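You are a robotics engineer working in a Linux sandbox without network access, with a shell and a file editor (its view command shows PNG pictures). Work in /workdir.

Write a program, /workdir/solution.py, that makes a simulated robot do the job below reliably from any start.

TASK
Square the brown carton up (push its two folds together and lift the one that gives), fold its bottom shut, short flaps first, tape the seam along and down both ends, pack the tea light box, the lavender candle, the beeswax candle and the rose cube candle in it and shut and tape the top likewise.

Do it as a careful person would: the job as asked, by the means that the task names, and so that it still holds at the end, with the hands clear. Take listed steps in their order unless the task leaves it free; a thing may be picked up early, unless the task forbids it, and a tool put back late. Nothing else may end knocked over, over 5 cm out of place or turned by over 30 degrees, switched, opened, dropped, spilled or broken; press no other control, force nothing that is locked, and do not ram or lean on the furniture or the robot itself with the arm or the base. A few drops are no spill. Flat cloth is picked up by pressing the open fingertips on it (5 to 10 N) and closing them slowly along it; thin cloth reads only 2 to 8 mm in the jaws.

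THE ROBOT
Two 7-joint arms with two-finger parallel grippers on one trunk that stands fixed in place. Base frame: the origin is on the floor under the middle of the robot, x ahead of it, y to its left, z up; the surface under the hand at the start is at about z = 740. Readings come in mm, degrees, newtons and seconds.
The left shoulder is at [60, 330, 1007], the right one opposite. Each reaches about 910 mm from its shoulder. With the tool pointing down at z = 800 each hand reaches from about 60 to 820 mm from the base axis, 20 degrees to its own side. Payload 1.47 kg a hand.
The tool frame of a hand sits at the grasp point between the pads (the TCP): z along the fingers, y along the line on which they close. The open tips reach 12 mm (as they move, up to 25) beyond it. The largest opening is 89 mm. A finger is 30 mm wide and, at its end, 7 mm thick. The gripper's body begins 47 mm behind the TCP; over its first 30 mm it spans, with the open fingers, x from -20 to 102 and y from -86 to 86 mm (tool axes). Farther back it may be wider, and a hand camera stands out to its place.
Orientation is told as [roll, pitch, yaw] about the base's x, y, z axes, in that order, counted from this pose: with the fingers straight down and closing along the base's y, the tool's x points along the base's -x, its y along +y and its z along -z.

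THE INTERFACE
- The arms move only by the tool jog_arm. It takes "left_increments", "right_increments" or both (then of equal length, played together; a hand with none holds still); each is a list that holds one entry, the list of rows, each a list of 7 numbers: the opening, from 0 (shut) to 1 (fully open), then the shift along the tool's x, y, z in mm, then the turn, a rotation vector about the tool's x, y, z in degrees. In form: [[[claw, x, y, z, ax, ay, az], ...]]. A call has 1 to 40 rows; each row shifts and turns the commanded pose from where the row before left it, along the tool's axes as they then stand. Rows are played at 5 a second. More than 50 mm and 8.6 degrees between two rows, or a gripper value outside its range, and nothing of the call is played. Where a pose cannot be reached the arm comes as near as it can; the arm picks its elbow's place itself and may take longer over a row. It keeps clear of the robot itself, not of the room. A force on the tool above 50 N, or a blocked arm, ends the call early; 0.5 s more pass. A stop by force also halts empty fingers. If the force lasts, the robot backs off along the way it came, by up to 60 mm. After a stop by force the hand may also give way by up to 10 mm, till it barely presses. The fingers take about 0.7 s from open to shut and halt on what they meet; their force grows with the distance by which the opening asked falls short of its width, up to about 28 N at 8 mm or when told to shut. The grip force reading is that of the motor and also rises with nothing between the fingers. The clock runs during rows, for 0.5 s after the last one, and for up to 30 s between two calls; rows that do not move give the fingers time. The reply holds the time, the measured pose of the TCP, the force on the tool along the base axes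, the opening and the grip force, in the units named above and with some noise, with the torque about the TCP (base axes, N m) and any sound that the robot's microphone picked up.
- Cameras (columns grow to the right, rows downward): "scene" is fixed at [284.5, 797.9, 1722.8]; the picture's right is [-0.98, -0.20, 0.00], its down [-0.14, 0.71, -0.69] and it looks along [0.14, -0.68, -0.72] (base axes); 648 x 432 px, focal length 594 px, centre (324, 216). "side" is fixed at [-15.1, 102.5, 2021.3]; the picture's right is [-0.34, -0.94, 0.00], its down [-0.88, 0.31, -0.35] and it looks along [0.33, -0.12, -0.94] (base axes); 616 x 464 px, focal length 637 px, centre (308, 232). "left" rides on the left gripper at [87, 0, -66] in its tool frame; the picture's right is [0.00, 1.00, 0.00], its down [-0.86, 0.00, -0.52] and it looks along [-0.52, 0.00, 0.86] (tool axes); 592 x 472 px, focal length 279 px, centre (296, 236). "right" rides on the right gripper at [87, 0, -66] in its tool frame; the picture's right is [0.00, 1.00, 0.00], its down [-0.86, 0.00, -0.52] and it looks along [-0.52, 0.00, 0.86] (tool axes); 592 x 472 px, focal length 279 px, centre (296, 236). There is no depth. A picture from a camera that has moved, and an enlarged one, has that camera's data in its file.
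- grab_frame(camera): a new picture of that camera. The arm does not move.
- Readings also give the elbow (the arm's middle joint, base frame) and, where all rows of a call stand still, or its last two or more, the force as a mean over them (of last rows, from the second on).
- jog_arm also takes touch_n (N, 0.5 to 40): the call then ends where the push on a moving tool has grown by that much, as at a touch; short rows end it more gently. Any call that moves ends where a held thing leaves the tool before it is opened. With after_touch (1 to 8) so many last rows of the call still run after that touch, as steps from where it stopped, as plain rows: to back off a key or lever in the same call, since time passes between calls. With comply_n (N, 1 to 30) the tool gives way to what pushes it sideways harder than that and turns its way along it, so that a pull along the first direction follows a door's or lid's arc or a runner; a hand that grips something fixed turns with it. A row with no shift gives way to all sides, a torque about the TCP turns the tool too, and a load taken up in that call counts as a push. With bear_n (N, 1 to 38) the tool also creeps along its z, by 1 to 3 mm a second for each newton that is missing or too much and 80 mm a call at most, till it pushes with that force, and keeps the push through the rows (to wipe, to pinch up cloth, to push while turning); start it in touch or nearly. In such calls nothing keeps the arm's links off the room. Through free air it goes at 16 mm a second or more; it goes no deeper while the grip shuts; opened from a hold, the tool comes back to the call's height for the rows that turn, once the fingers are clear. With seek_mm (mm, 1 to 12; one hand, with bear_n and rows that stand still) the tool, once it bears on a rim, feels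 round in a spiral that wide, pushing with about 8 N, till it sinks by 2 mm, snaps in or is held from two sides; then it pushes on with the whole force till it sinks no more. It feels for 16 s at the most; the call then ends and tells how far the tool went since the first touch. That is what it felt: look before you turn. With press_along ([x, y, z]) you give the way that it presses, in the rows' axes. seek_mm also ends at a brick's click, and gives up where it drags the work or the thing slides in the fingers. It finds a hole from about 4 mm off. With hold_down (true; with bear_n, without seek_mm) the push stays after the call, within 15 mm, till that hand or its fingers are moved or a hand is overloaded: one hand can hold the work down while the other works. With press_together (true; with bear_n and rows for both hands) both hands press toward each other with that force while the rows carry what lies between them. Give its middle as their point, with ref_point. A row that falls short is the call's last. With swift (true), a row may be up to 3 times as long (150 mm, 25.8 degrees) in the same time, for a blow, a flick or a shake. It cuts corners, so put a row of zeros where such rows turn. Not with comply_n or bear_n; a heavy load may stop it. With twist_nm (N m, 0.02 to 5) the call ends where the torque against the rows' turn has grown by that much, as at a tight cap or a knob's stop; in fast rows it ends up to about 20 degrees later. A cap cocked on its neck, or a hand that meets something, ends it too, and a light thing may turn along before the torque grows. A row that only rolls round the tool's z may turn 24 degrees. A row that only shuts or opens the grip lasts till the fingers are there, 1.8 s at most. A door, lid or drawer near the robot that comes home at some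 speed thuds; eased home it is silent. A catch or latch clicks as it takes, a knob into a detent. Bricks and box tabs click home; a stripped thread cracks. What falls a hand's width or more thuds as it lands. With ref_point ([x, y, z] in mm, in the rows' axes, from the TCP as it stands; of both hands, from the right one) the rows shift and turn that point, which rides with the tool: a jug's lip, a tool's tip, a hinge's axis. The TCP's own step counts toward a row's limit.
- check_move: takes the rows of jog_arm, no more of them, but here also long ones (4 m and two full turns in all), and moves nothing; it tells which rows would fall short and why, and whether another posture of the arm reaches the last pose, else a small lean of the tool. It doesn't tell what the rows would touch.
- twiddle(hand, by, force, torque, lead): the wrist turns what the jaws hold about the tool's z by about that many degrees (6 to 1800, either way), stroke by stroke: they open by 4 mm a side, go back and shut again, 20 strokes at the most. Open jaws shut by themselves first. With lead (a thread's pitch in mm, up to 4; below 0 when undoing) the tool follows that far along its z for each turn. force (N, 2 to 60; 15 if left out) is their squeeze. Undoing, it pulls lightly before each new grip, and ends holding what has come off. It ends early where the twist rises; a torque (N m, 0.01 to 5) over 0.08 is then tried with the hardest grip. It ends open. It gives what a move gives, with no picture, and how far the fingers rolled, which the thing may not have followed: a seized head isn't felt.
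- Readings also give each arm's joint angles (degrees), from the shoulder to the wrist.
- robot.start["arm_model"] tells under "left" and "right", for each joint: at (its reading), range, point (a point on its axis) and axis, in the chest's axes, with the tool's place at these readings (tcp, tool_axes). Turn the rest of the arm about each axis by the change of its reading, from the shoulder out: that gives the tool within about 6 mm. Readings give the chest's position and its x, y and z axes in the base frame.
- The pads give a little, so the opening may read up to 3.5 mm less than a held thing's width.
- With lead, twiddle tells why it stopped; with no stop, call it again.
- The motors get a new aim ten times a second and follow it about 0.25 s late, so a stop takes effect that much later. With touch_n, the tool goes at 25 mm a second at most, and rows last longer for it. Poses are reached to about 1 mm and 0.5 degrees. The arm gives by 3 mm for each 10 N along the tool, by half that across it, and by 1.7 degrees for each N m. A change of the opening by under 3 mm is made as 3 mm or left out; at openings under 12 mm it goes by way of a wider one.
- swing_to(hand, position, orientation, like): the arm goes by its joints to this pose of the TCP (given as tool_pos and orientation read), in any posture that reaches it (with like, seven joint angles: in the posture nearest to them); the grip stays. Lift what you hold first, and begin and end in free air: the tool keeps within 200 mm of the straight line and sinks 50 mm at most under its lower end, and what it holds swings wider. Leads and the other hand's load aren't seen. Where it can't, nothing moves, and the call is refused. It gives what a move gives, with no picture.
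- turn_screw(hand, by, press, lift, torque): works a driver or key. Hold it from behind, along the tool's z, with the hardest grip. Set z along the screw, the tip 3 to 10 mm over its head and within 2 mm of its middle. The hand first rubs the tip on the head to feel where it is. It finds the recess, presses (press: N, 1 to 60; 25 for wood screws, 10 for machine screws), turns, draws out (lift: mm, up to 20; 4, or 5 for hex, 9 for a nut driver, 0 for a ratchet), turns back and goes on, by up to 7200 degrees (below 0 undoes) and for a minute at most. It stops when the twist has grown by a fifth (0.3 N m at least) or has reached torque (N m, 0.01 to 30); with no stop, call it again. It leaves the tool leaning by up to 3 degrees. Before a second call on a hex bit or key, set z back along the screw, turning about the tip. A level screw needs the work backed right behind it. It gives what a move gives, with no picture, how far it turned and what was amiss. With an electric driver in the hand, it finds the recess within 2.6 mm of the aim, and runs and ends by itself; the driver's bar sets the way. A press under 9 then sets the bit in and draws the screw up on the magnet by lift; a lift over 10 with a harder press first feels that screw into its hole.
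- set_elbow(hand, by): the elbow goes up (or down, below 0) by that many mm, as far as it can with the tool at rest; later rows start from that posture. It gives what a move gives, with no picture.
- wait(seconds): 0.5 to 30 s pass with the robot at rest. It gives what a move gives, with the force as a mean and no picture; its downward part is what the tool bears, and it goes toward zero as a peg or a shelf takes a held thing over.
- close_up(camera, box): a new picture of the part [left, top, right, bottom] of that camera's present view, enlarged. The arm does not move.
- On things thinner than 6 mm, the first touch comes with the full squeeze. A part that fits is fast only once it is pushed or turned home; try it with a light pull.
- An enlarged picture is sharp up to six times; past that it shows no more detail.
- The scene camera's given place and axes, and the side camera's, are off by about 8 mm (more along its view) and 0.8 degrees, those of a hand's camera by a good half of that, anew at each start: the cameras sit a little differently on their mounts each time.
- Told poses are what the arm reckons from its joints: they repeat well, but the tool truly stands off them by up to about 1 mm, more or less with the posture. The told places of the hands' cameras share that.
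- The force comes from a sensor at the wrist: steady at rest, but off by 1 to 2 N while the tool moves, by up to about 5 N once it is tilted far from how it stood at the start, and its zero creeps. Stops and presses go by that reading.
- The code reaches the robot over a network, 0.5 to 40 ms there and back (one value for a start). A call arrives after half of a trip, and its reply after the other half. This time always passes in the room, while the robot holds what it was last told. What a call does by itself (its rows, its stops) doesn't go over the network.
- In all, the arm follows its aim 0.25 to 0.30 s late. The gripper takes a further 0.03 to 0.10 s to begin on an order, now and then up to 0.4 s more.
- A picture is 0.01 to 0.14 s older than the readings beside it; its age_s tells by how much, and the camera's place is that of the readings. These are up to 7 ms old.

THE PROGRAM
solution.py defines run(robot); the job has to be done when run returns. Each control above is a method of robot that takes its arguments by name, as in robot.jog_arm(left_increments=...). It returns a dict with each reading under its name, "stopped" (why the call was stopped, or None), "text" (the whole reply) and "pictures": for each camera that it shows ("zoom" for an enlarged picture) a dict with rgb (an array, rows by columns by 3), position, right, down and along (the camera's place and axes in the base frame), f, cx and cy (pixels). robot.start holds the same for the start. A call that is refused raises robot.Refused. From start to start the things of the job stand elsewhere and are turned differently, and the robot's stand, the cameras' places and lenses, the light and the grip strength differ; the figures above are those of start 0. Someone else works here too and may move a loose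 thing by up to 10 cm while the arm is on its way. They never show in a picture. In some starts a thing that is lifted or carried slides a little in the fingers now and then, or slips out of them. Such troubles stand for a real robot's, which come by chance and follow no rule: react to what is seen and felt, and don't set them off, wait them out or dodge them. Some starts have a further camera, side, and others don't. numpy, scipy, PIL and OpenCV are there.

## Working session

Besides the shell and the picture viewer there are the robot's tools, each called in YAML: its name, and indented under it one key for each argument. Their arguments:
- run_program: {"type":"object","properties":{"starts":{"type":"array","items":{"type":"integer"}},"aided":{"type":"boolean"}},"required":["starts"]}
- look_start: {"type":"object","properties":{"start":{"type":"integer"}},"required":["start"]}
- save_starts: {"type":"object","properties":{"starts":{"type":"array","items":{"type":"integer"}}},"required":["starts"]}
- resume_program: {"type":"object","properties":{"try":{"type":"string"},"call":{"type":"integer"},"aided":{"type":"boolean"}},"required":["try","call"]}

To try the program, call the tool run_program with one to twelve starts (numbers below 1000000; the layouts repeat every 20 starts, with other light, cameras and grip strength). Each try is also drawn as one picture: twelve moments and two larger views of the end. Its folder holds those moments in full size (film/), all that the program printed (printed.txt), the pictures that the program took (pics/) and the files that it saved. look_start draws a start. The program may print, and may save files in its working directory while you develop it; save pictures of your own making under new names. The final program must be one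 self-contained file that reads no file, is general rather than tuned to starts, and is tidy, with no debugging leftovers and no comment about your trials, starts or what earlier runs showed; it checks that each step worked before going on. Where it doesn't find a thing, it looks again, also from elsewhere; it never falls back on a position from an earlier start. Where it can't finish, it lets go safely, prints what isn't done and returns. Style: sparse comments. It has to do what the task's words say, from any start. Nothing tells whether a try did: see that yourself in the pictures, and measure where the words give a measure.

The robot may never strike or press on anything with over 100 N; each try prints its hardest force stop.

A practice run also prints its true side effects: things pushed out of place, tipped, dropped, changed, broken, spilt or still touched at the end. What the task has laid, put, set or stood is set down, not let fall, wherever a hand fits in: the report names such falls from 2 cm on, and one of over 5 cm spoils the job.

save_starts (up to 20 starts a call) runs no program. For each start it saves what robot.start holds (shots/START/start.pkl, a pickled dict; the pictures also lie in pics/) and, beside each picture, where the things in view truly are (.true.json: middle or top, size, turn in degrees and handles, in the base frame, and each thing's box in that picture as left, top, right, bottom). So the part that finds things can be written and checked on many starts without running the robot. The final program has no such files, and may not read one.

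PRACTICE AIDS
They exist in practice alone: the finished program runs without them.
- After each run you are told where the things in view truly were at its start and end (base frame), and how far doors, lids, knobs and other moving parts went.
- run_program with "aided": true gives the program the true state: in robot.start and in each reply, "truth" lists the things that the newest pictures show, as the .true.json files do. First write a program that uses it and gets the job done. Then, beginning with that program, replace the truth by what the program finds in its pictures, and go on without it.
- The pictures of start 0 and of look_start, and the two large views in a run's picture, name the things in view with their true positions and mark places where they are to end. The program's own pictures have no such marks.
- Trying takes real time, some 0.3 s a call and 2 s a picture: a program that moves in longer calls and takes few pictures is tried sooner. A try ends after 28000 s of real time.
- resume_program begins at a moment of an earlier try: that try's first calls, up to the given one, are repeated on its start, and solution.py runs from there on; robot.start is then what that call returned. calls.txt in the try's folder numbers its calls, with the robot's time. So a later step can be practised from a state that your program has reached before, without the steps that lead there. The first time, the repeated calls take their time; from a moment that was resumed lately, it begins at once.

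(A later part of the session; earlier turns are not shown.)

run_program:
  starts: [85,88]
  aided: true

```text
start 85: the program ran to its end; ended at 112 s after 52 calls; force stops 0; side effects: oc gun is still touched; picture: runs/067_start85/film.png
truly, at the start (base frame, mm): brown carton middle [516.0, -190.0, 742.0], turned -94.0 degrees; tea light box middle [487.0, -12.0, 758.0], turned -153.0 degrees; brown carton inside top [472.0, -187.0, 808.0], turned -94.0 degrees; lavender candle middle [374.0, 1.0, 760.0], turned 62.0 degrees; beeswax candle middle [594.0, -9.0, 757.0], turned -69.0 degrees; rose cube candle middle [702.0, -24.0, 758.0], turned 12.0 degrees; brown carton back wall middle [508.0, -319.0, 750.0], turned to 178.0 degrees (shut 90.0, open 0.0); brown carton right wall middle [505.0, -350.0, 744.0], turned to 2.0 degrees (shut 90.0, open 0.0); brown carton back bottom flap middle [424.0, -314.0, 750.0], turned to 0.0 degrees (shut 90.0, open 0.0); brown carton right bottom flap middle [426.0, -344.0, 744.0], turned to -0.0 degrees (shut 90.0, open 0.0); brown carton back top flap middle [591.0, -325.0, 750.0], turned to 0.0 degrees (shut 90.0, open 0.0); brown carton right top flap middle [585.0, -355.0, 744.0], turned to -0.0 degrees (shut 90.0, open 0.0); red tape gun middle [477.0, -537.0, 769.0], turned -4.0 degrees; brown carton front bottom flap middle [433.0, -184.0, 742.0], turned to 0.0 degrees (shut 90.0, open 0.0); brown carton left wall middle [519.0, -160.0, 748.0], turned to 2.0 degrees (shut 90.0, open 0.0); brown carton front top flap middle [600.0, -196.0, 742.0], turned to 0.0 degrees (shut 90.0, open 0.0)
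truly, at the end (base frame, mm): brown carton middle [516.0, -190.0, 742.0], turned -94.0 degrees; tea light box middle [661.0, 51.0, 758.0], turned -153.0 degrees; brown carton inside top [472.0, -187.0, 808.0], turned -94.0 degrees; lavender candle middle [374.0, 1.0, 760.0], turned 62.0 degrees; beeswax candle middle [594.0, -9.0, 757.0], turned -69.0 degrees; rose cube candle middle [702.0, -24.0, 758.0], turned 12.0 degrees; red tape gun middle [248.0, -522.0, 866.0], turned 175.0 degrees; yellow wax sponge middle [410.0, -661.0, 747.0], turned 0.0 degrees; brown carton right bottom flap middle [426.0, -344.0, 744.0], turned to -0.0 degrees (shut 90.0, open 0.0); brown carton back bottom flap middle [424.0, -314.0, 750.0], turned to 0.0 degrees (shut 90.0, open 0.0); wax cream layer middle [410.0, -741.0, 745.0], turned 0.0 degrees; brown carton back wall middle [508.0, -319.0, 750.0], turned to 178.0 degrees (shut 90.0, open 0.0); brown carton back top flap middle [591.0, -325.0, 750.0], turned to 0.0 degrees (shut 90.0, open 0.0); brown carton front bottom flap middle [433.0, -184.0, 742.0], turned to 0.0 degrees (shut 90.0, open 0.0); brown carton left bottom flap middle [439.0, -154.0, 748.0], turned to 0.0 degrees (shut 90.0, open 0.0)
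truly, parts that move: brown carton back wall turns from 90 (shut) to 0 (open) degrees: 178 at the start, 178 to 178 on the way, 178 at the end; brown carton right wall turns from 90 (shut) to 0 (open) degrees: 2 at the start, 2 to 2 on the way, 2 at the end; brown carton back bottom flap turns from 90 (shut) to 0 (open) degrees: 0 at the start, 0 to 0 on the way, 0 at the end; brown carton right bottom flap turns from 90 (shut) to 0 (open) degrees: -0 at the start, -0 to -0 on the way, -0 at the end; brown carton back top flap turns from 90 (shut) to 0 (open) degrees: 0 at the start, 0 to 0 on the way, 0 at the end; brown carton right top flap turns from 90 (shut) to 0 (open) degrees: -0 at the start, -0 to -0 on the way, -0 at the end; brown carton front bottom flap turns from 90 (shut) to 0 (open) degrees: 0 at the start, 0 to 0 on the way, 0 at the end; brown carton left wall turns from 90 (shut) to 0 (open) degrees: 2 at the start, 2 to 2 on the way, 2 at the end

start 88: the program ran to its end; ended at 107 s after 50 calls; force stops 0; side effects: oc gun is still touched; picture: runs/067_start88/film.png
truly, at the start (base frame, mm): brown carton middle [420.0, -135.0, 742.0], turned -90.0 degrees; tea light box middle [599.0, -99.0, 758.0], turned 16.0 degrees; brown carton inside top [375.0, -135.0, 808.0], turned -90.0 degrees; lavender candle middle [303.0, 41.0, 760.0], turned 29.0 degrees; beeswax candle middle [561.0, 98.0, 757.0], turned 33.0 degrees; rose cube candle middle [458.0, 12.0, 758.0], turned 17.0 degrees; brown carton back wall middle [420.0, -265.0, 750.0], turned to 178.0 degrees (shut 90.0, open 0.0); brown carton back bottom flap middle [336.0, -265.0, 750.0], turned to 0.0 degrees (shut 90.0, open 0.0); brown carton back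 top flap middle [504.0, -265.0, 750.0], turned to 0.0 degrees (shut 90.0, open 0.0); brown carton left top flap middle [500.0, -105.0, 748.0], turned to 0.0 degrees (shut 90.0, open 0.0); brown carton front bottom flap middle [336.0, -135.0, 742.0], turned to 0.0 degrees (shut 90.0, open 0.0); brown carton left wall middle [420.0, -105.0, 748.0], turned to 2.0 degrees (shut 90.0, open 0.0); brown carton left bottom flap middle [340.0, -105.0, 748.0], turned to 0.0 degrees (shut 90.0, open 0.0); brown carton front top flap middle [504.0, -135.0, 742.0], turned to 0.0 degrees (shut 90.0, open 0.0); red tape gun middle [454.0, -474.0, 769.0], turned 0.0 degrees; room door lever middle [863.0, 362.0, 1021.0], turned to -0.0 degrees (shut 0.0, open 40.0)
truly, at the end (base frame, mm): brown carton middle [420.0, -135.0, 742.0], turned -90.0 degrees; tea light box middle [599.0, -99.0, 758.0], turned 16.0 degrees; brown carton inside top [375.0, -135.0, 808.0], turned -90.0 degrees; lavender candle middle [303.0, 41.0, 760.0], turned 29.0 degrees; beeswax candle middle [561.0, 98.0, 757.0], turned 33.0 degrees; rose cube candle middle [451.0, 71.0, 758.0], turned 17.0 degrees; red tape gun middle [204.0, -475.0, 1025.0], turned 180.0 degrees; yellow wax sponge middle [360.0, -611.0, 747.0], turned 0.0 degrees; brown carton right bottom flap middle [340.0, -295.0, 744.0], turned to -0.0 degrees (shut 90.0, open 0.0); brown carton back bottom flap middle [336.0, -265.0, 750.0], turned to 0.0 degrees (shut 90.0, open 0.0); brown carton back wall middle [420.0, -265.0, 750.0], turned to 178.0 degrees (shut 90.0, open 0.0); wax cream layer middle [360.0, -691.0, 745.0], turned 0.0 degrees; brown wax sponge middle [518.0, -611.0, 747.0], turned 0.0 degrees; brown carton back top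 flap middle [504.0, -265.0, 750.0], turned to 0.0 degrees (shut 90.0, open 0.0); room door lever middle [863.0, 362.0, 1021.0], turned to -0.0 degrees (shut 0.0, open 40.0); brown carton front bottom flap middle [336.0, -135.0, 742.0], turned to 0.0 degrees (shut 90.0, open 0.0)
truly, parts that move: brown carton back wall turns from 90 (shut) to 0 (open) degrees: 178 at the start, 178 to 178 on the way, 178 at the end; brown carton back bottom flap turns from 90 (shut) to 0 (open) degrees: 0 at the start, 0 to 0 on the way, 0 at the end; brown carton back top flap turns from 90 (shut) to 0 (open) degrees: 0 at the start, 0 to 0 on the way, 0 at the end; brown carton left top flap turns from 90 (shut) to 0 (open) degrees: 0 at the start, 0 to 0 on the way, 0 at the end; brown carton front bottom flap turns from 90 (shut) to 0 (open) degrees: 0 at the start, 0 to 0 on the way, 0 at the end; brown carton left wall turns from 90 (shut) to 0 (open) degrees: 2 at the start, 2 to 2 on the way, 2 at the end; brown carton left bottom flap turns from 90 (shut) to 0 (open) degrees: 0 at the start, 0 to 0 on the way, 0 at the end; brown carton front top flap turns from 90 (shut) to 0 (open) degrees: 0 at the start, 0 to 0 on the way, 0 at the end
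```

```bash
cd /workdir; for r in runs/067*; do echo $r; cut -c1-150 $r/log.txt | grep -v "found \(tea\|rose\|lav\|bees\|carton\)\|true grip\|mount" | uniq -s5 -w13 | head -34; done
```

```text
runs/067_start85
  24 spot tea [487. -12.] -> [660.  50.] 0 344
  47 see tea 0.86 1 err [-0.8 -0.3] -0.2
  65 down tea -1.0 41.6
  70 see tea 0.85 1 err [-0.6 -0.6] 0.2
  76 limber right [13] 2 0 [  1. -13.  -1. 120.  -0.  73.   0.]
  81 see gun 0.50 5 err [-4.3  0. ] 0.0
 112 CRASH Trouble('the tape gun does not stand on its nose') [('run', 2072), ('restore_gun', 1705)]
runs/067_start88
  24 spot rose [459.  10.] -> [450.  70.] 0 30
  46 see rose 0.94 1 err [ 0.1 -1.6] 0.5
  63 down rose 0.0 44.1
  68 see rose 0.94 1 err [-0.3 -1.4] 0.0
  77 see gun 0.81 2 err [-0.8 -1.6] 0.0
 107 CRASH Trouble('the tape gun does not stand on its nose') [('run', 2072), ('restore_gun', 1705)]
```

```bash
cd /workdir && ls && cat build.py && wc -l src/*.py && grep -n "def restore_gun" -A75 src/40_job.py
```

```text
armgap.py
build.py
col.py
dims.py
dry.sh
ed.py
fake.py
fault.py
fitk.py
flip.py
gt.py
gunfall.py
ikfit.py
jl.py
kin.py
lay
lay.py
mont.py
old
p.sh
pics
q.sh
reach.py
rect.py
runs
scan1.py
scan2.py
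scan3.py
scan4.py
scan5.py
scan6.py
scan7.py
scan8.py
shots
sj.py
slot.py
solution.py
src
src_v1
src_v2
src_v3
src_v4
src_v5
start0
sweep.py
t.py
t2.py
t_ik.py
tmap.py
tools.py
tv.py
v
vis.py
"""build.py final | dev LAST [statefile]"""
import sys,glob,pickle,zlib,base64,re
s=''.join(open(f).read() for f in sorted(glob.glob('src/[1-7]*.py')))
if sys.argv[1]=='final':
    s=re.sub(r'(?m)^ *note\(.*\n','',s).replace('def view(self, hand, reply=None)','def view(self, hand)').replace('(reply or body.robot.grab_frame(camera=hand))','body.robot.grab_frame(camera=hand)')
else:
    m=pickle.load(open('shots/0/start.pkl','rb'))['arm_model']
    st=base64.b64encode(zlib.compress(open(sys.argv[3],'rb').read())) if len(sys.argv)>3 else None
    s+=open('src/80_dev.py').read()+f'\nMODEL={m!r}\nLAST={int(sys.argv[2])}\nSTATE={st!r}\n'
open('solution.py','w').write(s)
compile(s,'solution.py','exec')
   360 src/10_core.py
   172 src/20_things.py
   360 src/25_eyes.py
   358 src/30_bench.py
   708 src/40_job.py
    96 src/80_dev.py
  2054 total
422:    def restore_gun(self):
423-        """Hang a fallen gun from the fingertips, in which it swivels, stand it on its nose and lay it down as it was."""
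424-        body, gun, place = self.body, self.loose["gun"], self.free_spot(self.gun_place, ["right"])
425-        tilts, shallow = (0, -10, -20, 20), 13
426-
427-        def hold(tilt, thing):
428-            return thing.at(-12, 0, 29 + shallow), leaning(thing.u, -thing.u, tilt)
429-
430-        def floor(p, R):
431-            return self.floor(p, R, [(*-R[2] * 215, 45)])
432-
433-        def hoist(path):
434-            top = gun.at(170, 0, 290)
435-            top -= level(heading(top - SHOULDER["right"])) * (reach("right", top) - np.clip(reach("right", top), 330, 520))
436-            path.to(top, hold(0, gun)[1], speed=70)
437-            return path.over(place.at(NOSE, 0, 310), leaning(place.u * gun.face, -place.u, 35), floor=floor, speed=100)
438-
439-        def lay(path):
440-            top = path.by(-place.u * 20, speed=25).p
441-            radius = top[2] - TABLE - shallow
442-            for angle in range(5, 81, 5):
443-                path.to(top - radius * (place.u * sin(angle) + Z * (1 - cos(angle))),
444-                        leaning(place.u * gun.face, -place.u, np.interp(angle, [20, 80], [35, 0])), speed=50)
445-            return path
446-
447-        self.park(*HANDS)
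448-        body.unwind("left")
449-        holds = [hold(tilt, gun) for tilt in tilts]
450-        errands = (lay(hoist(self.travel("right", p + Z * 90, R).to(p).by(Z * 70)).by(-Z * 40)) for p, R in holds)
451-        tilt = tilts[body.limber((path.over(*HOME["right"], floor=self.floor) for path in errands), [0] * len(tilts))]
452-        self.grasp("right", gun, functools.partial(hold, tilt), 21, 21)
453-        self.push(hoist(body.path("right")).rest(5))
454-        if not -25 < self.touch_down("right", 2, place.at(NOSE, 0, 272), beyond=30) < 25:
455-            raise Trouble("the tape gun does not stand on its nose")
456-        self.push(lay(body.path("right")).rest(1))
457-        self.touch_down("right", 3, vec(*body.aim["right"][0][:2], holds[0][0][2]), beyond=7)
458-        self.release("right", 50)
459-        self.take_stock()
460-        if self.gun_askew():
461-            raise Trouble("the tape gun does not lie as it did")
462-
463-    def gun_pose(self, along, rise, lean):
464-        """Pose of the right hand that puts the roller at a mark."""
465-        box = self.box
466-        nose = box.u * sin(lean) - Z * cos(lean)
467-        axes = np.column_stack([nose, np.cross(-box.v, nose), -box.v])
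468-        at, R = self.gun_grip
469-        return box.at(-along, 0, box.rim() + CARD / 2 + rise) + axes @ (at - ROLLER), axes @ R, 0.0
470-
471-    def roller_mark(self):
472-        box, (p, R), (at, held) = self.box, self.body.pose("right"), self.gun_grip
473-        axes = R @ held.T
474-        u, _, z = box.local(p + axes @ (ROLLER - at))
475-        return vec(-u, z - box.rim() - CARD / 2, heading((-axes[2, 0], axes[:, 0] @ box.u)))
476-
477-    def gun_room(self, postures):
478-        """How near the carried gun comes to the carton, the table and the robot in these postures."""
479-        p, R, joints, _ = self.body.chain["right"].forward(postures)
480-        balls = p[:, None] + (GUN_BALLS[:, :3] - GUN_GRIP[0]) @ GUN_GRIP[1] @ R.transpose(0, 2, 1)
481-        arm = np.concatenate([np.linspace(joints[:, i], joints[:, k], 6, axis=1) for i, k in ((1, 3), (3, 5))], 1)
482-        gaps = [np.linalg.norm(balls[:, :, None] - arm[:, None], axis=3).min(2) - 65,
483-                np.maximum(balls[..., 0] - 170, balls[..., 2] - 1100),
484-                np.maximum(self.box.gap(balls), balls[..., 2] - TABLE - self.box.height()),
485-                balls[..., 2] - TABLE - self.table.height(balls, GUN_BALLS[:, 3])]
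486-        return np.min(gaps - GUN_BALLS[:, 3])
487-
488-    def taping_posture(self):
489-        """The posture to tape from that has the most play and is safe to get to."""
490-        chain, now = self.body.chain["right"], self.body.joints("right")
491-        path = Path("right", *self.gun_pose(*TAPING[0]))
492-        starts = chain.postures(path.p, path.R)
493-        for mark in TAPING:
494-            path.to(*self.gun_pose(*mark))
495-        margins = np.minimum(chain.rehearse(starts.copy(), path.rows), [self.gun_room(np.linspace(now, q, 20)) for q in starts])
496-        if not len(starts) or margins.max() < 0:
497-            raise Trouble("the tape gun cannot be brought to the carton")
```

```bash
cd /workdir && grep -n "taken_at" src/*.py && grep -n "def put_back" -A60 src/*.py
```

```text
src/30_bench.py:22:        self.held, self.taken, self.taken_at, self.doubts = {}, None, None, []
src/30_bench.py:132:        self.held[hand], self.taken, self.taken_at = width, thing, (p, R)
src/30_bench.py:161:            p, R = self.taken_at
src/30_bench.py:158:    def put_back(self):
src/30_bench.py-159-        """Set whatever is still held down where it was taken."""
src/30_bench.py-160-        for hand, width in list(self.held.items()):
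src/30_bench.py-161-            p, R = self.taken_at
src/30_bench.py-162-
src/30_bench.py-163-            def floor(q, axes):
src/30_bench.py-164-                return max(self.laden(q, axes), p[2] + min(1.5 * np.linalg.norm((q - p)[:2]), 340))
src/30_bench.py-165-
src/30_bench.py-166-            self.retire(OTHER[hand])
src/30_bench.py-167-            self.push(self.body.path(hand).over(p + Z * 60, R, floor=floor, speed=120).rest(1))
src/30_bench.py-168-            self.touch_down(hand, 3, p, beyond=7)
src/30_bench.py-169-            self.release(hand, width + 20)
src/30_bench.py-170-
src/30_bench.py-171-    def bear(self, hand, direction, force, give):
src/30_bench.py-172-        """Creep along a direction until the hand presses with that force."""
src/30_bench.py-173-        body = self.body
src/30_bench.py-174-        for _ in range(7):
src/30_bench.py-175-            missing = force + body.force(hand) @ direction
src/30_bench.py-176-            if abs(missing) < 0.12 * force:
src/30_bench.py-177-                return
src/30_bench.py-178-            self.push(body.path(hand).by(direction * np.clip(missing * give, -5, 5), speed=12).rest(2))
src/30_bench.py-179-        raise Trouble("the carton does not bear the hand")
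src/30_bench.py-180-
src/30_bench.py-181-    # ------------------------------------------------------------ looking
src/30_bench.py-182-
src/30_bench.py-183-    def scan(self, viewpoints):
src/30_bench.py-184-        views = []
src/30_bench.py-185-        for x, y, yaw, tilt in viewpoints:
src/30_bench.py-186-            paths = []
src/30_bench.py-187-            for hand in HANDS:
src/30_bench.py-188-                side = level(yaw * SIDE[hand])
src/30_bench.py-189-                paths.append(self.travel(hand, vec(x, y * SIDE[hand] - 130, TABLE + 310), leaning(side, side, tilt), SPAN))
src/30_bench.py-190-            self.push(*[path.rest(2) for path in paths])
src/30_bench.py-191-            views += [self.eyes.view(hand) for hand in HANDS]
src/30_bench.py-192-        return views
src/30_bench.py-193-
src/30_bench.py-194-    def survey(self, *things):
src/30_bench.py-195-        """Look the table over for these things, from further places if need be; returns the pictures."""
src/30_bench.py-196-        for hand in HANDS:
src/30_bench.py-197-            self.body.unwind(hand)
src/30_bench.py-198-        views = self.scan(SURVEY)
src/30_bench.py-199-        if self.table is None:
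src/30_bench.py-200-            self.eyes.calibrate(views)
src/30_bench.py-201-        missing = [thing for thing in things if not self.pick_out(thing, views)]
src/30_bench.py-202-        if missing:
src/30_bench.py-203-            views += self.scan(SEARCH)
src/30_bench.py-204-        for thing in missing:
src/30_bench.py-205-            if not self.pick_out(thing, views):
src/30_bench.py-206-                raise Trouble(f"the {thing.name} is not found")
src/30_bench.py-207-        return views
src/30_bench.py-208-
src/30_bench.py-209-    def pick_out(self, thing, views):
src/30_bench.py-210-        shapes = [thing.but(**change) for change in [{}] + self.doubts * (thing is self.box)]
src/30_bench.py-211-        if thing is self.taken and thing.name == "gun":
src/30_bench.py-212-            shapes.append(thing.but(face=-thing.face))
src/30_bench.py-213-        scores = [discover(shape, views) for shape in shapes]
src/30_bench.py-214-        found = shapes[np.argmax(scores)]
src/30_bench.py-215-        note(f"found {thing.name} {np.array(scores) * 100} {error(found)}", self.table or max(scores) < 0.55)
src/30_bench.py-216-        if max(scores) > LIKE:
src/30_bench.py-217-            self.update(thing, found)
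src/30_bench.py-218-            vars(thing).update(vars(found.place(thing.p, thing.yaw)))
```

```bash
cd /workdir && cat src/30_bench.py
```

```text
# ---------------------------------------------------------------- moving about the table

STATION, HEADING = vec(485, -125, TABLE), -70.0
# Viewpoints of both hands: x, distance from the middle of the work, heading of the camera's side, tilt.
SURVEY = ((540, 155, 20, 0), (500, 250, 90, -31), (470, 155, 80, 0), (430, 155, 120, -10))
SEARCH = ((360, 340, 90, -20), (640, 340, 60, -20), (650, 170, 45, -15), (340, 180, 90, 0))
LIKE = 0.35
SQUARE = 72


class Bench:
    """What lies on the table, and ways for the hands among it."""

    def __init__(self, robot):
        self.body = Body(robot)
        self.eyes = Eyes(self.body)
        self.box = Carton(STATION, HEADING)
        self.loose = {name: Thing(name, STATION, 0) for name in ("gun", *GOODS)}
        self.table = self.station = self.bed = self.gun_place = self.looked = None
        self.held, self.taken, self.taken_at, self.doubts = {}, None, None, []

    def floor(self, p, R, load=()):
        """Lowest safe height of a travelling TCP."""
        if self.table is None:
            return HOME["left"][0][2]
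        balls, radii = hand_balls(p, R, SPAN, load)
        heights = self.box.height() - 8 * np.maximum(self.box.gap(balls) - radii - 23, 0)
        heights = np.maximum(heights, self.table.height(balls, radii))
        return TABLE + np.max(heights + radii + 28 - (balls - p)[:, 2])

    def laden(self, p, R):
        return self.floor(p, R) + 25

    def room(self, p, R, opening, but):
        """How near the hand comes to the things on the table on its way down to a pose."""
        balls, radii = hand_balls(p + Z * np.arange(0, 91, 15)[:, None, None], R, opening)
        gaps = [thing.distance(balls) for thing in (self.box, *self.loose.values()) if thing is not but]
        gaps.append(self.table.gap("tall", balls) + 0.4 * (balls[..., 2] - TABLE))
        return np.min(gaps - radii)

    def play(self, *paths, **options):
        stopped = self.body.play(*paths, **options)
        for hand, width in list(self.held.items()):
            if not self.body.grips(hand, width):
                del self.held[hand]
                self.body.play(self.body.path(hand).rest(3, width + 9))
                raise Slipped(f"the {self.taken.name} has slipped out of the fingers")
        return stopped

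    def drive(self, *paths, **options):
        """Like play, but a contact that ends on the way is no reason to stop."""
        while True:
            stopped = self.play(*paths, **options)
            if not stopped or "left the tool" not in stopped:
                return stopped
            done = min(self.body.played, len(paths[0].rows) - 1)
            for path in paths:
                p, R, grip = path.rows[done]
                path.rows = self.body.path(path.hand).to(p, R, grip * SPAN, rows=3).rows + path.rows[done + 1:]

    def push(self, *paths, **options):
        stopped = self.drive(*paths, **options)
        if stopped:
            raise Trouble(stopped)

    def travel(self, hand, p, R, opening=None):
        return self.body.path(hand).over(p, R, opening, self.floor)

    def both(self, *stages, speed=60.0, **options):
        """Move both hands in step through stages, each a function of the hand."""
        paths = [self.body.path(hand) for hand in HANDS]
        for stage in stages:
            goals = [stage(hand) for hand in HANDS]
            rows = max(path.count(*goal[:2], speed) for path, goal in zip(paths, goals))
            for path, goal in zip(paths, goals):
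                path.to(*goal, speed=speed, rows=rows)
        self.push(*[path.rest(2) for path in paths], **options)

    def tour(self, hand, *poses):
        """A path through these poses and home."""
        path = self.travel(hand, *poses[0])
        for pose in poses[1:]:
            path.to(*pose)
        return path.over(*HOME[hand], floor=self.floor)

    def park(self, *hands):
        away = [hand for hand in hands if np.linalg.norm(self.body.aim[hand][0] - HOME[hand][0]) > 5]
        if away:
            self.push(*[self.travel(hand, *HOME[hand]).rest(1) for hand in away])

    def retire(self, hand):
        """Take a hand home, by the joints from where it gets no further."""
        self.drive(self.travel(hand, *HOME[hand]).rest(1))
        self.body.unwind(hand)

    def gather(self, *stages, lookout=None):
        """Ready both arms for these stages, look at the carton and go to the first stage."""
        body, lookout = self.body, lookout or self.overlook

        def tour(hand):
            return self.tour(hand, *[stage(hand) for stage in (lookout, *stages, self.overlook)])

        def hover(p, R, opening):
            return vec(p[0], p[1], max(p[2], self.floor(p, R), TABLE + self.box.height() + 45)), R, opening

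        cramped = [hand for hand in HANDS if not body.at_ease(tour(hand))]
        self.park(*cramped)
        for hand in cramped:
            body.limber([tour(hand)])
        if self.looked is not body.last:
            self.inspect(15, lookout)
        if self.intruders():
            raise Trouble("something lies in the way")
        self.push(*[self.travel(hand, *hover(*stages[0](hand))).rest(2) for hand in HANDS])
        self.both(stages[0], speed=25, touch_n=10)
        body.tare(*HANDS)

    def grasp(self, hand, thing, pose, width, squeeze):
        """Look at a thing from above and take it in the hand; the pose is a function of where it lies."""
        body, (p, R) = self.body, pose(thing)
        self.push(self.travel(hand, p + Z * 90, R, max(width + 18, 50)).rest(2))
        p, R = pose(thing.adopt(self.follow(thing, [self.eyes.view(hand)], 15)))
        self.push(body.path(hand).to(p + Z * 40, R, speed=120).rest(1))
        if self.touch_down(hand, 5, p) > 4:
            raise Trouble(f"the fingers do not get round the {thing.name}")
        self.push(body.path(hand).rest(5, width - squeeze))
        if abs(body.opening(hand) - width - 1) > 3.5:
            self.push(body.path(hand).rest(4, width + 25))
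            raise Trouble(f"the {thing.name} is not between the fingers")
        self.held[hand], self.taken, self.taken_at = width, thing, (p, R)
        away = level(heading(p - self.box.p)) * 20 * (self.box.gap(thing.outline()).min() < 12)
        self.push(body.path(hand).by(Z * 5, speed=25).by(away + Z * 5, speed=30).by(Z * 60, speed=80).rest(1))

    def touch_down(self, hand, force, *points, beyond=0.0):
        """Lower a hand through points until it is stopped for good; returns how far above the last one that is."""
        body, height = self.body, np.inf
        body.tare(hand)
        for _ in range(6):
            before, path = height, body.path(hand)
            for point in points:
                if point[2] + beyond < path.p[2]:
                    path.to(point + Z * beyond, speed=25)
            touched = self.play(path.to(points[-1] - Z * beyond, speed=9), touch_n=force)
            height = body.pose(hand)[0][2] - points[-1][2]
            note(f"touch {bool(touched)} {height:.1f} {body.force(hand)}", touched and height > 3)
            if not touched or height < 3 or before - height < 1.5:
                break
        return height

    def release(self, hand, opening):
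        body = self.body
        self.push(body.path(hand).to(body.pose(hand)[0], speed=20))
        del self.held[hand]
        self.push(body.path(hand).rest(4, opening).by(-body.aim[hand][1][:, 2] * 25, speed=30).by(Z * 30, speed=80))

    def put_back(self):
        """Set whatever is still held down where it was taken."""
        for hand, width in list(self.held.items()):
            p, R = self.taken_at

            def floor(q, axes):
                return max(self.laden(q, axes), p[2] + min(1.5 * np.linalg.norm((q - p)[:2]), 340))

            self.retire(OTHER[hand])
            self.push(self.body.path(hand).over(p + Z * 60, R, floor=floor, speed=120).rest(1))
            self.touch_down(hand, 3, p, beyond=7)
            self.release(hand, width + 20)

    def bear(self, hand, direction, force, give):
        """Creep along a direction until the hand presses with that force."""
        body = self.body
        for _ in range(7):
            missing = force + body.force(hand) @ direction
            if abs(missing) < 0.12 * force:
                return
            self.push(body.path(hand).by(direction * np.clip(missing * give, -5, 5), speed=12).rest(2))
        raise Trouble("the carton does not bear the hand")

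    # ------------------------------------------------------------ looking

    def scan(self, viewpoints):
        views = []
        for x, y, yaw, tilt in viewpoints:
            paths = []
            for hand in HANDS:
                side = level(yaw * SIDE[hand])
                paths.append(self.travel(hand, vec(x, y * SIDE[hand] - 130, TABLE + 310), leaning(side, side, tilt), SPAN))
            self.push(*[path.rest(2) for path in paths])
            views += [self.eyes.view(hand) for hand in HANDS]
        return views

    def survey(self, *things):
        """Look the table over for these things, from further places if need be; returns the pictures."""
        for hand in HANDS:
            self.body.unwind(hand)
        views = self.scan(SURVEY)
        if self.table is None:
            self.eyes.calibrate(views)
        missing = [thing for thing in things if not self.pick_out(thing, views)]
        if missing:
            views += self.scan(SEARCH)
        for thing in missing:
            if not self.pick_out(thing, views):
                raise Trouble(f"the {thing.name} is not found")
        return views

    def pick_out(self, thing, views):
        shapes = [thing.but(**change) for change in [{}] + self.doubts * (thing is self.box)]
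        if thing is self.taken and thing.name == "gun":
            shapes.append(thing.but(face=-thing.face))
        scores = [discover(shape, views) for shape in shapes]
        found = shapes[np.argmax(scores)]
        note(f"found {thing.name} {np.array(scores) * 100} {error(found)}", self.table or max(scores) < 0.55)
        if max(scores) > LIKE:
            self.update(thing, found)
            vars(thing).update(vars(found.place(thing.p, thing.yaw)))
        return max(scores) > LIKE

    def take_stock(self):
        """Find the carton and all that is still loose."""
        body, things = self.body, (self.box, *self.loose.values())
        if self.table is None:
            self.push(*[body.path(hand).by(Z * max(0, TABLE + 330 - body.aim[hand][0][2])).rest(1) for hand in HANDS])
            self.table = Table(self.survey(*things), things)
            self.gun_place = self.loose["gun"].but()
            self.station = self.choose_station()
        else:
            self.put_back()
            for hand in sorted(HANDS, key=lambda hand: -body.aim[hand][0][2]):
                self.retire(hand)
            self.survey(*things)
        self.taken, self.doubts = None, []
        if self.box.shear < SQUARE:
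            self.bed = self.choose_bed() if self.box.shear < 10 else self.box.but()

    def overlook(self, hand):
        out = -self.box.u * SIDE[hand]
        p, R = self.box.p + out * 170 + Z * max(self.box.height() + 110, 220), leaning(out, out, 15)
        wrist = p - R[:, 2] * 270 - SHOULDER[hand]
        return p - level(heading(wrist)) * max(np.linalg.norm(wrist) - 650, 0), R, SPAN

    def inspect(self, slack=40, lookout=None):
        """Look at the carton from either end and bring its pose up to date; returns the pictures."""
        self.push(*[self.travel(hand, *(lookout or self.overlook)(hand)).rest(2) for hand in HANDS])
        views = [self.eyes.view(hand) for hand in HANDS]
        self.box.adopt(self.follow(self.box, views, slack))
        self.looked = self.body.last
        for thing in self.loose.values():
            found = thing.but()
            if vacated(thing, views) and fit(found, views, 112, 42) > LIKE + 0.2 and found.apart(thing) > 12:
                note(f"NOTICED {thing.name} {found.apart(thing):.0f} {error(found)}")
                self.update(thing, found)
        return views

    def update(self, thing, found):
        if thing.name == "gun" and thing is not self.taken and found.apart(thing) > 25:
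            self.gun_place = found.but()
        thing.adopt(found)

    @staticmethod
    def follow(thing, views, slack):
        found, score = sighting(thing, views)
        note(f"see {thing.name} {score:.2f} {found.apart(thing):.0f} {error(found)}")
        if score < LIKE or found.apart(thing) > slack:
            raise Trouble(f"the {thing.name} is not where it was")
        return found

    # ------------------------------------------------------------ finding room

    def choose_station(self):
        """The place for the carton that is easy to reach and has the most room."""
        def cost(station):
            base, flaps = (station.but(shear=90, pitch=pitch).outline() for pitch in (-90, 0))
            hands = np.array([station.at(u, 180) for u in (-120, -60, 0, 120)])
            short = [25 - self.table.gap("edge", base).min(), 20 - self.table.gap("clutter", flaps).min(),
                     10 - self.table.gap("tall", hands).min()]
            inside = {name: self.work_gap(station, name, thing.outline()) == 0 for name, thing in self.loose.items()}
            crowd = 12 * sum(map(np.any, inside.values())) + 150 * inside["gun"].any() + 5 * inside["gun"].sum()
            return 4 * np.maximum(short, 0).sum() + crowd + np.sum(((station.p - STATION)[:2] / (8, 14)) ** 2)

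        return min((Carton(STATION + (x, y, 0), HEADING) for x in range(-20, 31, 10) for y in range(-50, 31, 10)), key=cost)

    def choose_bed(self):
        """Where to square the carton: where it lies, unless the hands have no room or reach there."""
        def cost(bed):
            tips, rim = np.array([bed.at(-175, 0), bed.at(185, 35), bed.at(185, -35)]), bed.outline()
            short = [240 - reach("left", bed.at(-313, 0)), reach("left", bed.at(-130, 0)) - 640,
                     278 - reach("right", bed.at(200, 0)), reach("right", bed.at(230, 0)) - 630,
                     20 - self.table.gap("edge", tips).min(), 25 - self.table.gap("clutter", tips).min(),
                     70 - self.table.gap("tall", tips).min()]
            if bed.apart(self.box):
                short += [8, 10 - self.table.gap("clutter", rim).min()]
            gun = self.loose["gun"]
            crowd = sum(12 for thing in self.loose.values() if self.bed_gap(bed, thing.outline()).min() == 0)
            return 8 * np.maximum(short, 0).sum() + crowd + 6 * (self.bed_gap(bed, gun.outline()) == 0).sum() + bed.apart(self.box) / 2

        return min((self.box.but(p=self.box.p + (x, y, 0), yaw=self.box.yaw + spin)
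                    for x in range(-120, 121, 20) for y in range(-120, 121, 20) for spin in (-16, -8, 0, 8, 16)), key=cost)

    @staticmethod
    def bed_gap(bed, points):
        return bed.zone_gap(points, (-185, 0, 80, 110), (180, 0, 54, 140), (0, 0, 332, 244))

    @staticmethod
    def work_gap(station, name, points):
        if name == "gun":
            return station.zone_gap(points, (0, 0, 370, 250))
        return station.zone_gap(points, (0, 0, 250, 336), (-130, 35, 80, 250), (130, -30, 80, 230))

    def keep_out(self, name, points):
        """Distance of points of a loose thing from where the hands and the carton have to go next."""
        gaps = [np.maximum(self.box.gap(points) - 6, 0)]
        if self.box.shear < SQUARE:
            gaps.append(self.bed_gap(self.bed, points))
        elif self.box.apart(self.station) > 25 and name != "gun":
            gaps.append(self.station.zone_gap(points, (0, 0, 250, 270)))
        else:
            gaps.append(self.work_gap(self.station, name, points))
        if name == "gun":
            gaps.append(np.maximum(reach("right", points) - 285, 0))
        return np.min(gaps, 0)

    def intruders(self):
        return [thing for name, thing in self.loose.items()
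                if not self.box.contains(thing) and self.keep_out(name, thing.outline()).min() == 0]

    def free_spot(self, thing, *teams):
        """The thing as it would lie at the nearest place that is out of the way and handy for one team of hands."""
        gun = thing.name == "gun"
        places = GRID[::2, ::2].reshape(-1, 3)
        places = places[np.linalg.norm(places - thing.p, axis=1) < (160 if gun else 600)]
        least, wanted = ((6, 0, 8, -40, 15, 20), (12, 12, 20, 0, 30, 50)) if gun else ((6, 0, 20, 2, 20, 35), (15, 15, 40, 25, 40, 80))

        def effort(hand, alone):
            x, y, _ = (places - SHOULDER[hand]).T
            inward = np.degrees(np.arctan2(-y * SIDE[hand], x))
            here = np.maximum(np.abs(reach(hand, places) - 490), 8 * (inward - 40))
            return np.maximum(here, reach(hand, thing.p) * alone - 530)

        strain = np.min([np.max([effort(hand, len(team) == 1) for hand in team], 0) for team in teams], 0)
        berth, options = {"gun": 25, "carton": 45 * (self.box.shear >= SQUARE and not gun)}, []
        for spin in (0, 90) if thing.name == "tea" else (0,):
            points = thing.but(yaw=thing.yaw + spin).outline() + (places - thing.p)[:, None]
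            others = np.min([other.gap(points) - berth.get(other.name, 0)
                             for other in (self.box, *self.loose.values()) if other.name != thing.name], 0)
            gaps = [self.keep_out(thing.name, points), self.work_gap(self.station, thing.name, points), others]
            gaps = np.min(gaps + [self.table.gap(kind, points) for kind in ("edge", "clutter", "tall")], 2).T
            cost = np.linalg.norm(places - thing.p, axis=1) / 2 + spin + 3 * np.maximum(wanted - gaps, 0).sum(1)
            cost += 300 * (gaps[:, 1] < 5) + 4 * np.maximum(strain - 140, 0)
            cost[(gaps < least).any(1) | (strain > 260)] = np.inf
            options.append((cost.min(), spin, places[cost.argmin()]))
        cost, spin, p = min(options)
        if np.isinf(cost):
            raise Trouble(f"there is no room for the {thing.name}")
        note(f"spot {thing.name} {thing.p[:2].round()} -> {p[:2]} {spin} {cost:.0f}")
        return thing.but(p=p, yaw=thing.yaw + spin)
```

```bash
cd /workdir && sed -n 385,422p src/40_job.py; echo ...; sed -n 497,708p src/40_job.py
```

```text
        at, R = self.gun_grip
        return place.p + place.axes @ at, place.axes @ R

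    def check_gun(self):
        self.gun_grip = gun_grip(self.eyes.view("right"), *self.body.pose("right"), self.gun_grip)
        note(f"   true grip {gun_true(self)}")

    def take_gun(self, onward, *tilts):
        gun = self.loose["gun"]
        p, leans = gun.at(*GUN_GRIP[0]), [leaning(X, -X, tilt) for tilt in tilts]
        self.park(*HANDS)
        self.body.unwind("left")
        errands = (self.tour("right", *[(q, gun.axes @ R) for q in (p + Z * 100, p, p + Z * 70, onward)]) for R in leans)
        self.gun_grip = GUN_GRIP[0], leans[self.body.limber(errands, tilts)]
        self.grasp("right", gun, self.gun_hold, 21, 21)

    def put_gun(self, place):
        body = self.body
        p, R = self.gun_hold(place)
        self.push(body.path("right").to(p + Z * 70, R, speed=120).rest(2))
        self.check_gun()
        p, R = self.gun_hold(place)
        self.push(body.path("right").to(p + Z * 22, R, speed=60).rest(1))
        self.touch_down("right", 3, p, beyond=7)
        self.release("right", 50)
        self.loose["gun"].adopt(place)
        self.taken = None
        note(f"gun down {error(place)}")

    def shift_gun(self, place):
        self.take_gun(place.at(*GUN_GRIP[0]), 12, 6, 0)
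        self.put_gun(place)

    def gun_askew(self):
        gun = self.loose["gun"]
        return gun.face < 0 or abs(gun.twist(self.gun_place)) > 30 or gun.apart(self.gun_place) > 250

    def restore_gun(self):
...
            raise Trouble("the tape gun cannot be brought to the carton")
        best = np.argmax(np.where(margins < 0, -np.inf, margins - np.abs(starts - now).max(1) / 20))
        note(f"glide {now} {starts[best]} {margins[best]:.0f}")
        return starts[best]

    def roll(self, *marks, speed=35.0):
        path = self.body.path("right")
        for mark in marks:
            path.to(*self.gun_pose(*mark), speed=speed)
        self.push(path.rest(2))

    def lay(self, toward, force, *marks):
        """Roll through marks on one face of the box, pressing with that force; returns the last one as commanded."""
        direction, force = -self.box.u * toward[0] + Z * toward[1], force * self.pressure
        offset = np.zeros(3)
        for mark in marks:
            give = 1.25 if toward[0] else np.interp(mark[2], [0, 52], [0.38, 0.6])
            for _ in range(8):
                self.roll(mark + offset, speed=30)
                missing = force + self.body.force("right") @ direction
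                if toward[0]:
                    offset[1] = np.clip(offset[1] + mark[1] - self.roller_mark()[1], -6, 6)
                if abs(missing) < 0.15 * force:
                    break
                offset[:2] += vec(*toward) * np.clip(missing * give, -5, 5)
            else:
                raise Trouble("the roller does not meet the carton")
        note(f"  lay {marks[-1] + offset} {self.roller_mark()} F {self.body.force('right') @ direction:.1f}")
        return marks[-1] + offset

    def run_seam(self):
        """Roll the tape up one end, along the top and down the other end, and cut it there."""
        body = self.body
        self.roll((-132, -TAIL, -10), speed=90)
        self.check_gun()
        body.tare("right")
        wall = self.lay((1, 0), 5.5, (-108, -TAIL, -10), (-108, -28, -10), (-108, -10, -10))[0]
        self.roll((wall - 2, 0, -10), (wall - 2, 12, -10), (wall, 17, -10), (wall + 10, 17, -10), speed=20)
        rise = self.lay((0, -1), 8, (wall + 14, 10, -10), (-35, 10, 0))[1]
        self.hold_aside()
        rise = self.lay((0, -1), 8, (-35, rise, 0), (0, rise, 10), (40, rise, 20))[1]
        self.roll(*[(40, rise + 8, lean) for lean in range(20, 53, 4)], speed=70)
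        self.check_gun()
        body.tare("right")
        rise = self.lay((0, -1), 7, (40, 9, 52), (65, 9, 52), (90, 9, 52))[1]
        sag = self.roller_mark()[1] - 12
        self.roll((103, rise, 52), (107, rise - 4, 52), (107, sag - 12, 52), speed=20)
        wall, depth, _ = self.lay((-1, 0), 5.5, *[(103, sag - depth, 52) for depth in (16, 30, TAIL)])
        body.heard.clear()
        for lean in range(43, 33, -3):
            if "snap" not in body.heard:
                self.roll((wall, depth, lean))
        note(f"  cut {self.roller_mark()} {body.heard}")

    def lift_off(self):
        """Take the gun and the left hand off the box, from wherever they are."""
        along, rise, lean = self.roller_mark()
        if abs(along) > LONG and rise < 15:
            along, lean = np.sign(along) * max(abs(along), 122), 45 if along > 0 else lean
            self.roll((along, rise, lean))
        way = [(along, max(rise, 15 if along > LONG else 28), lean)] + [mark for mark in WAY_BACK[:-1] if mark[0] < along]
        self.roll(*way[:2], speed=70)
        self.drive(self.body.path("left").by(Z * 12, speed=15).by(Z * 15 + self.box.v * 10))
        self.roll(*way[2:], TAPING[0], speed=140)
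        self.park("left")

    def taped(self):
        return min(self.box.upper_flaps()) == 90 and bare_seam(self.box, self.inspect()) <= 18

    def tape(self):
        body, box, gun = self.body, self.box, self.loose["gun"]
        if self.taped():
            return
        aloft = vec(np.clip(gun.at(48, 0)[0], 540, 620), min(gun.at(48, 0)[1], -420), TABLE + 370)
        self.take_gun(aloft, GUN_TILT)
        self.push(body.path("right").to(aloft, speed=120).rest(2))
        posture = body.joints("right")
        try:
            body.glide("right", self.taping_posture())
            try:
                self.check_gun()
                self.hold_shut()
                self.run_seam()
                setattr(box, box.upper_end(), (90, 90, 90, 90))
            finally:
                self.lift_off()
        finally:
            body.glide("right", posture)
            if self.held:
                self.put_gun(gun.but())
        if not self.taped():
            self.pressure += 0.25
            raise Trouble("the tape does not cover the seam and its ends")
        note(f"taped {state(True)}")

    # ------------------------------------------------------------ the goods

    def convey(self, good, tilts, way_down, nudge, play):
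        """Take a good and set it down along way_down(grip), where grip gives the hand's pose on a good; returns the hand."""
        body, width = self.body, GOODS[good.name][1]

        def holding(place, spin, tilt):
            R = leaning(level(place.yaw + spin), -level(place.yaw + spin), tilt)
            return place.at(0, 0, 25) - R[:, 2] * (tip(width) - 8), R

        def errand(hand, grip):
            (p, R), (points, turned) = grip(good), way_down(grip)
            path = self.travel(hand, p + Z * 90, R).to(p).over(points[0], turned, floor=self.laden)
            return path.to(points[-1]).over(*HOME[hand], floor=self.floor)

        def room(grip):
            points, R = way_down(grip)
            poses = [grip(good)] + [(points[-1], R)] * bool(self.box.gap(points[-1]))
            return min(6, *[self.room(*pose, width + 18, good) for pose in poses])

        def lower(points, leeway):
            self.push(body.path(hand).to(points[0], speed=120).rest(1))
            height = self.touch_down(hand, 2.5, *points[1:], beyond=6)
            if height > 8:
                self.push(body.path(hand).by(Z * 2 + nudge, speed=15))
                height = self.touch_down(hand, 6, *[point + nudge for point in points[1:]], beyond=6)
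            note(f"down {good.name} {height:.1f} {body.opening(hand)}")
            if height > leeway:
                raise Trouble(f"the {good.name} does not go down into its place")
            self.release(hand, width + 9)

        def deliver(points, R, leeway):
            self.push(body.path(hand).over(points[0], R, floor=self.laden, speed=160).rest(2))
            if not self.box.gap(points[-1]) and displaced(self.box, self.eyes.view(hand)):
                raise Trouble("the carton is not where it was")
            try:
                lower(points[1:], leeway)
            except Slipped as trouble:
                print("Trouble:", trouble)
            self.push(body.path(hand).by(Z * (points[0] - body.aim[hand][0]), speed=120).rest(2))

        grips = [functools.partial(holding, spin=spin, tilt=tilt) for spin in range(0, 360, good.period or 30) for tilt in tilts]
        grips.sort(key=lambda grip: -grip(good)[1][0, 0])
        merits = {grip: 3 * room(grip) - 18 * (grip.keywords["tilt"] < 0) for grip in grips}
        options = sorted(itertools.product(HANDS, grips), key=lambda option: -merits[option[1]])
        self.park(*HANDS)
        hand, grip = options[body.limber(itertools.starmap(errand, options), [merits[grip] for _, grip in options], play)]
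        across = -min(p[1] * SIDE[hand] for p in (good.p, way_down(grip)[0][-1]))
        if across > 30:
            self.push(body.path(OTHER[hand]).by(-Y * SIDE[hand] * (across - 20)))
        self.grasp(hand, good, grip, width, 4)
        p, R = grip(good)
        try:
            deliver(*way_down(grip), 18 if self.mishaps < 3 else 38)
        except Trouble:
            if self.held:
                deliver([p + Z * 90, p + Z * 35, p], R, np.inf)
            raise
        return hand

    def shift_good(self, place):
        def way_down(grip):
            p, R = grip(place)
            return [p + Z * 90, p + Z * 35, p], R

        good = self.loose[place.name]
        hand = self.convey(good, (0, 30, -20), way_down, 0, 0)
        good.adopt(self.follow(place, [self.eyes.view(hand)], 25))

    def pack(self, name):
        box, good = self.box, self.loose[name]
        along, across, roll, tilt = SLOTS[name]
        if not self.packed:
            self.ends = 1 if reach("right", self.loose["tea"].p) < reach("right", self.loose["rose"].p) else -1
        if not roll:
            along += np.clip(self.packed[0] * self.ends - SLOTS["tea"][0], -2, 4)
        along, roll = along * self.ends, roll * self.ends
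        slot = good.but(p=box.at(along, across), yaw=box.yaw + 90)
        inward, rolled = box.u * np.sign(roll), turn(box.v, roll)
        edge = slot.p + inward * GOODS[name][1] / 2

        def way_down(grip):
            p, R = grip(slot, spin=0)
            put = edge + rolled @ (p - edge) + Z * CARD * (2 if roll else 1)
            return [put + inward * 5 + Z * rise for rise in (190, 120, 12)] + [put], rolled @ R

        if not box.contains(good):
            try:
                hand = self.convey(good, [tilt], way_down, 4 * self.ends * box.u, 5 + self.mishaps)
            except OutOfReach:
                self.shift_good(self.free_spot(good, HANDS))
                raise
            found, score = sighting(slot, [self.eyes.view(hand)])
            slot = found if score > LIKE else self.follow(slot, self.inspect(), 60)
            note(f"packed {name} {box.local(slot.p)} {error(slot)}")
        self.packed.append(box.local(slot.p)[0])
        del self.loose[name]

    def finish(self):
        gun, home = self.loose["gun"], self.gun_place
        places = [home.but(p=home.p + f * (gun.p - home.p)) for f in np.linspace(0, 1, 21)]
        place = next((place for place in places if self.box.gap(place.outline()).min() > 6
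                      and self.room(*self.gun_hold(place), 50, gun) > 4), gun)
        if place.apart(gun) > 15:
            self.shift_gun(place)
        self.park(*HANDS)


def run(robot):
    job = Job(robot)
    steps = job.steps()
    for k, (_, step) in enumerate(steps):
        if not job.attempt(step):
            job.give_up()
            print("Not done:", "; ".join(name for name, _ in steps[k:]))
            return
    print("The carton is packed and taped.")
```

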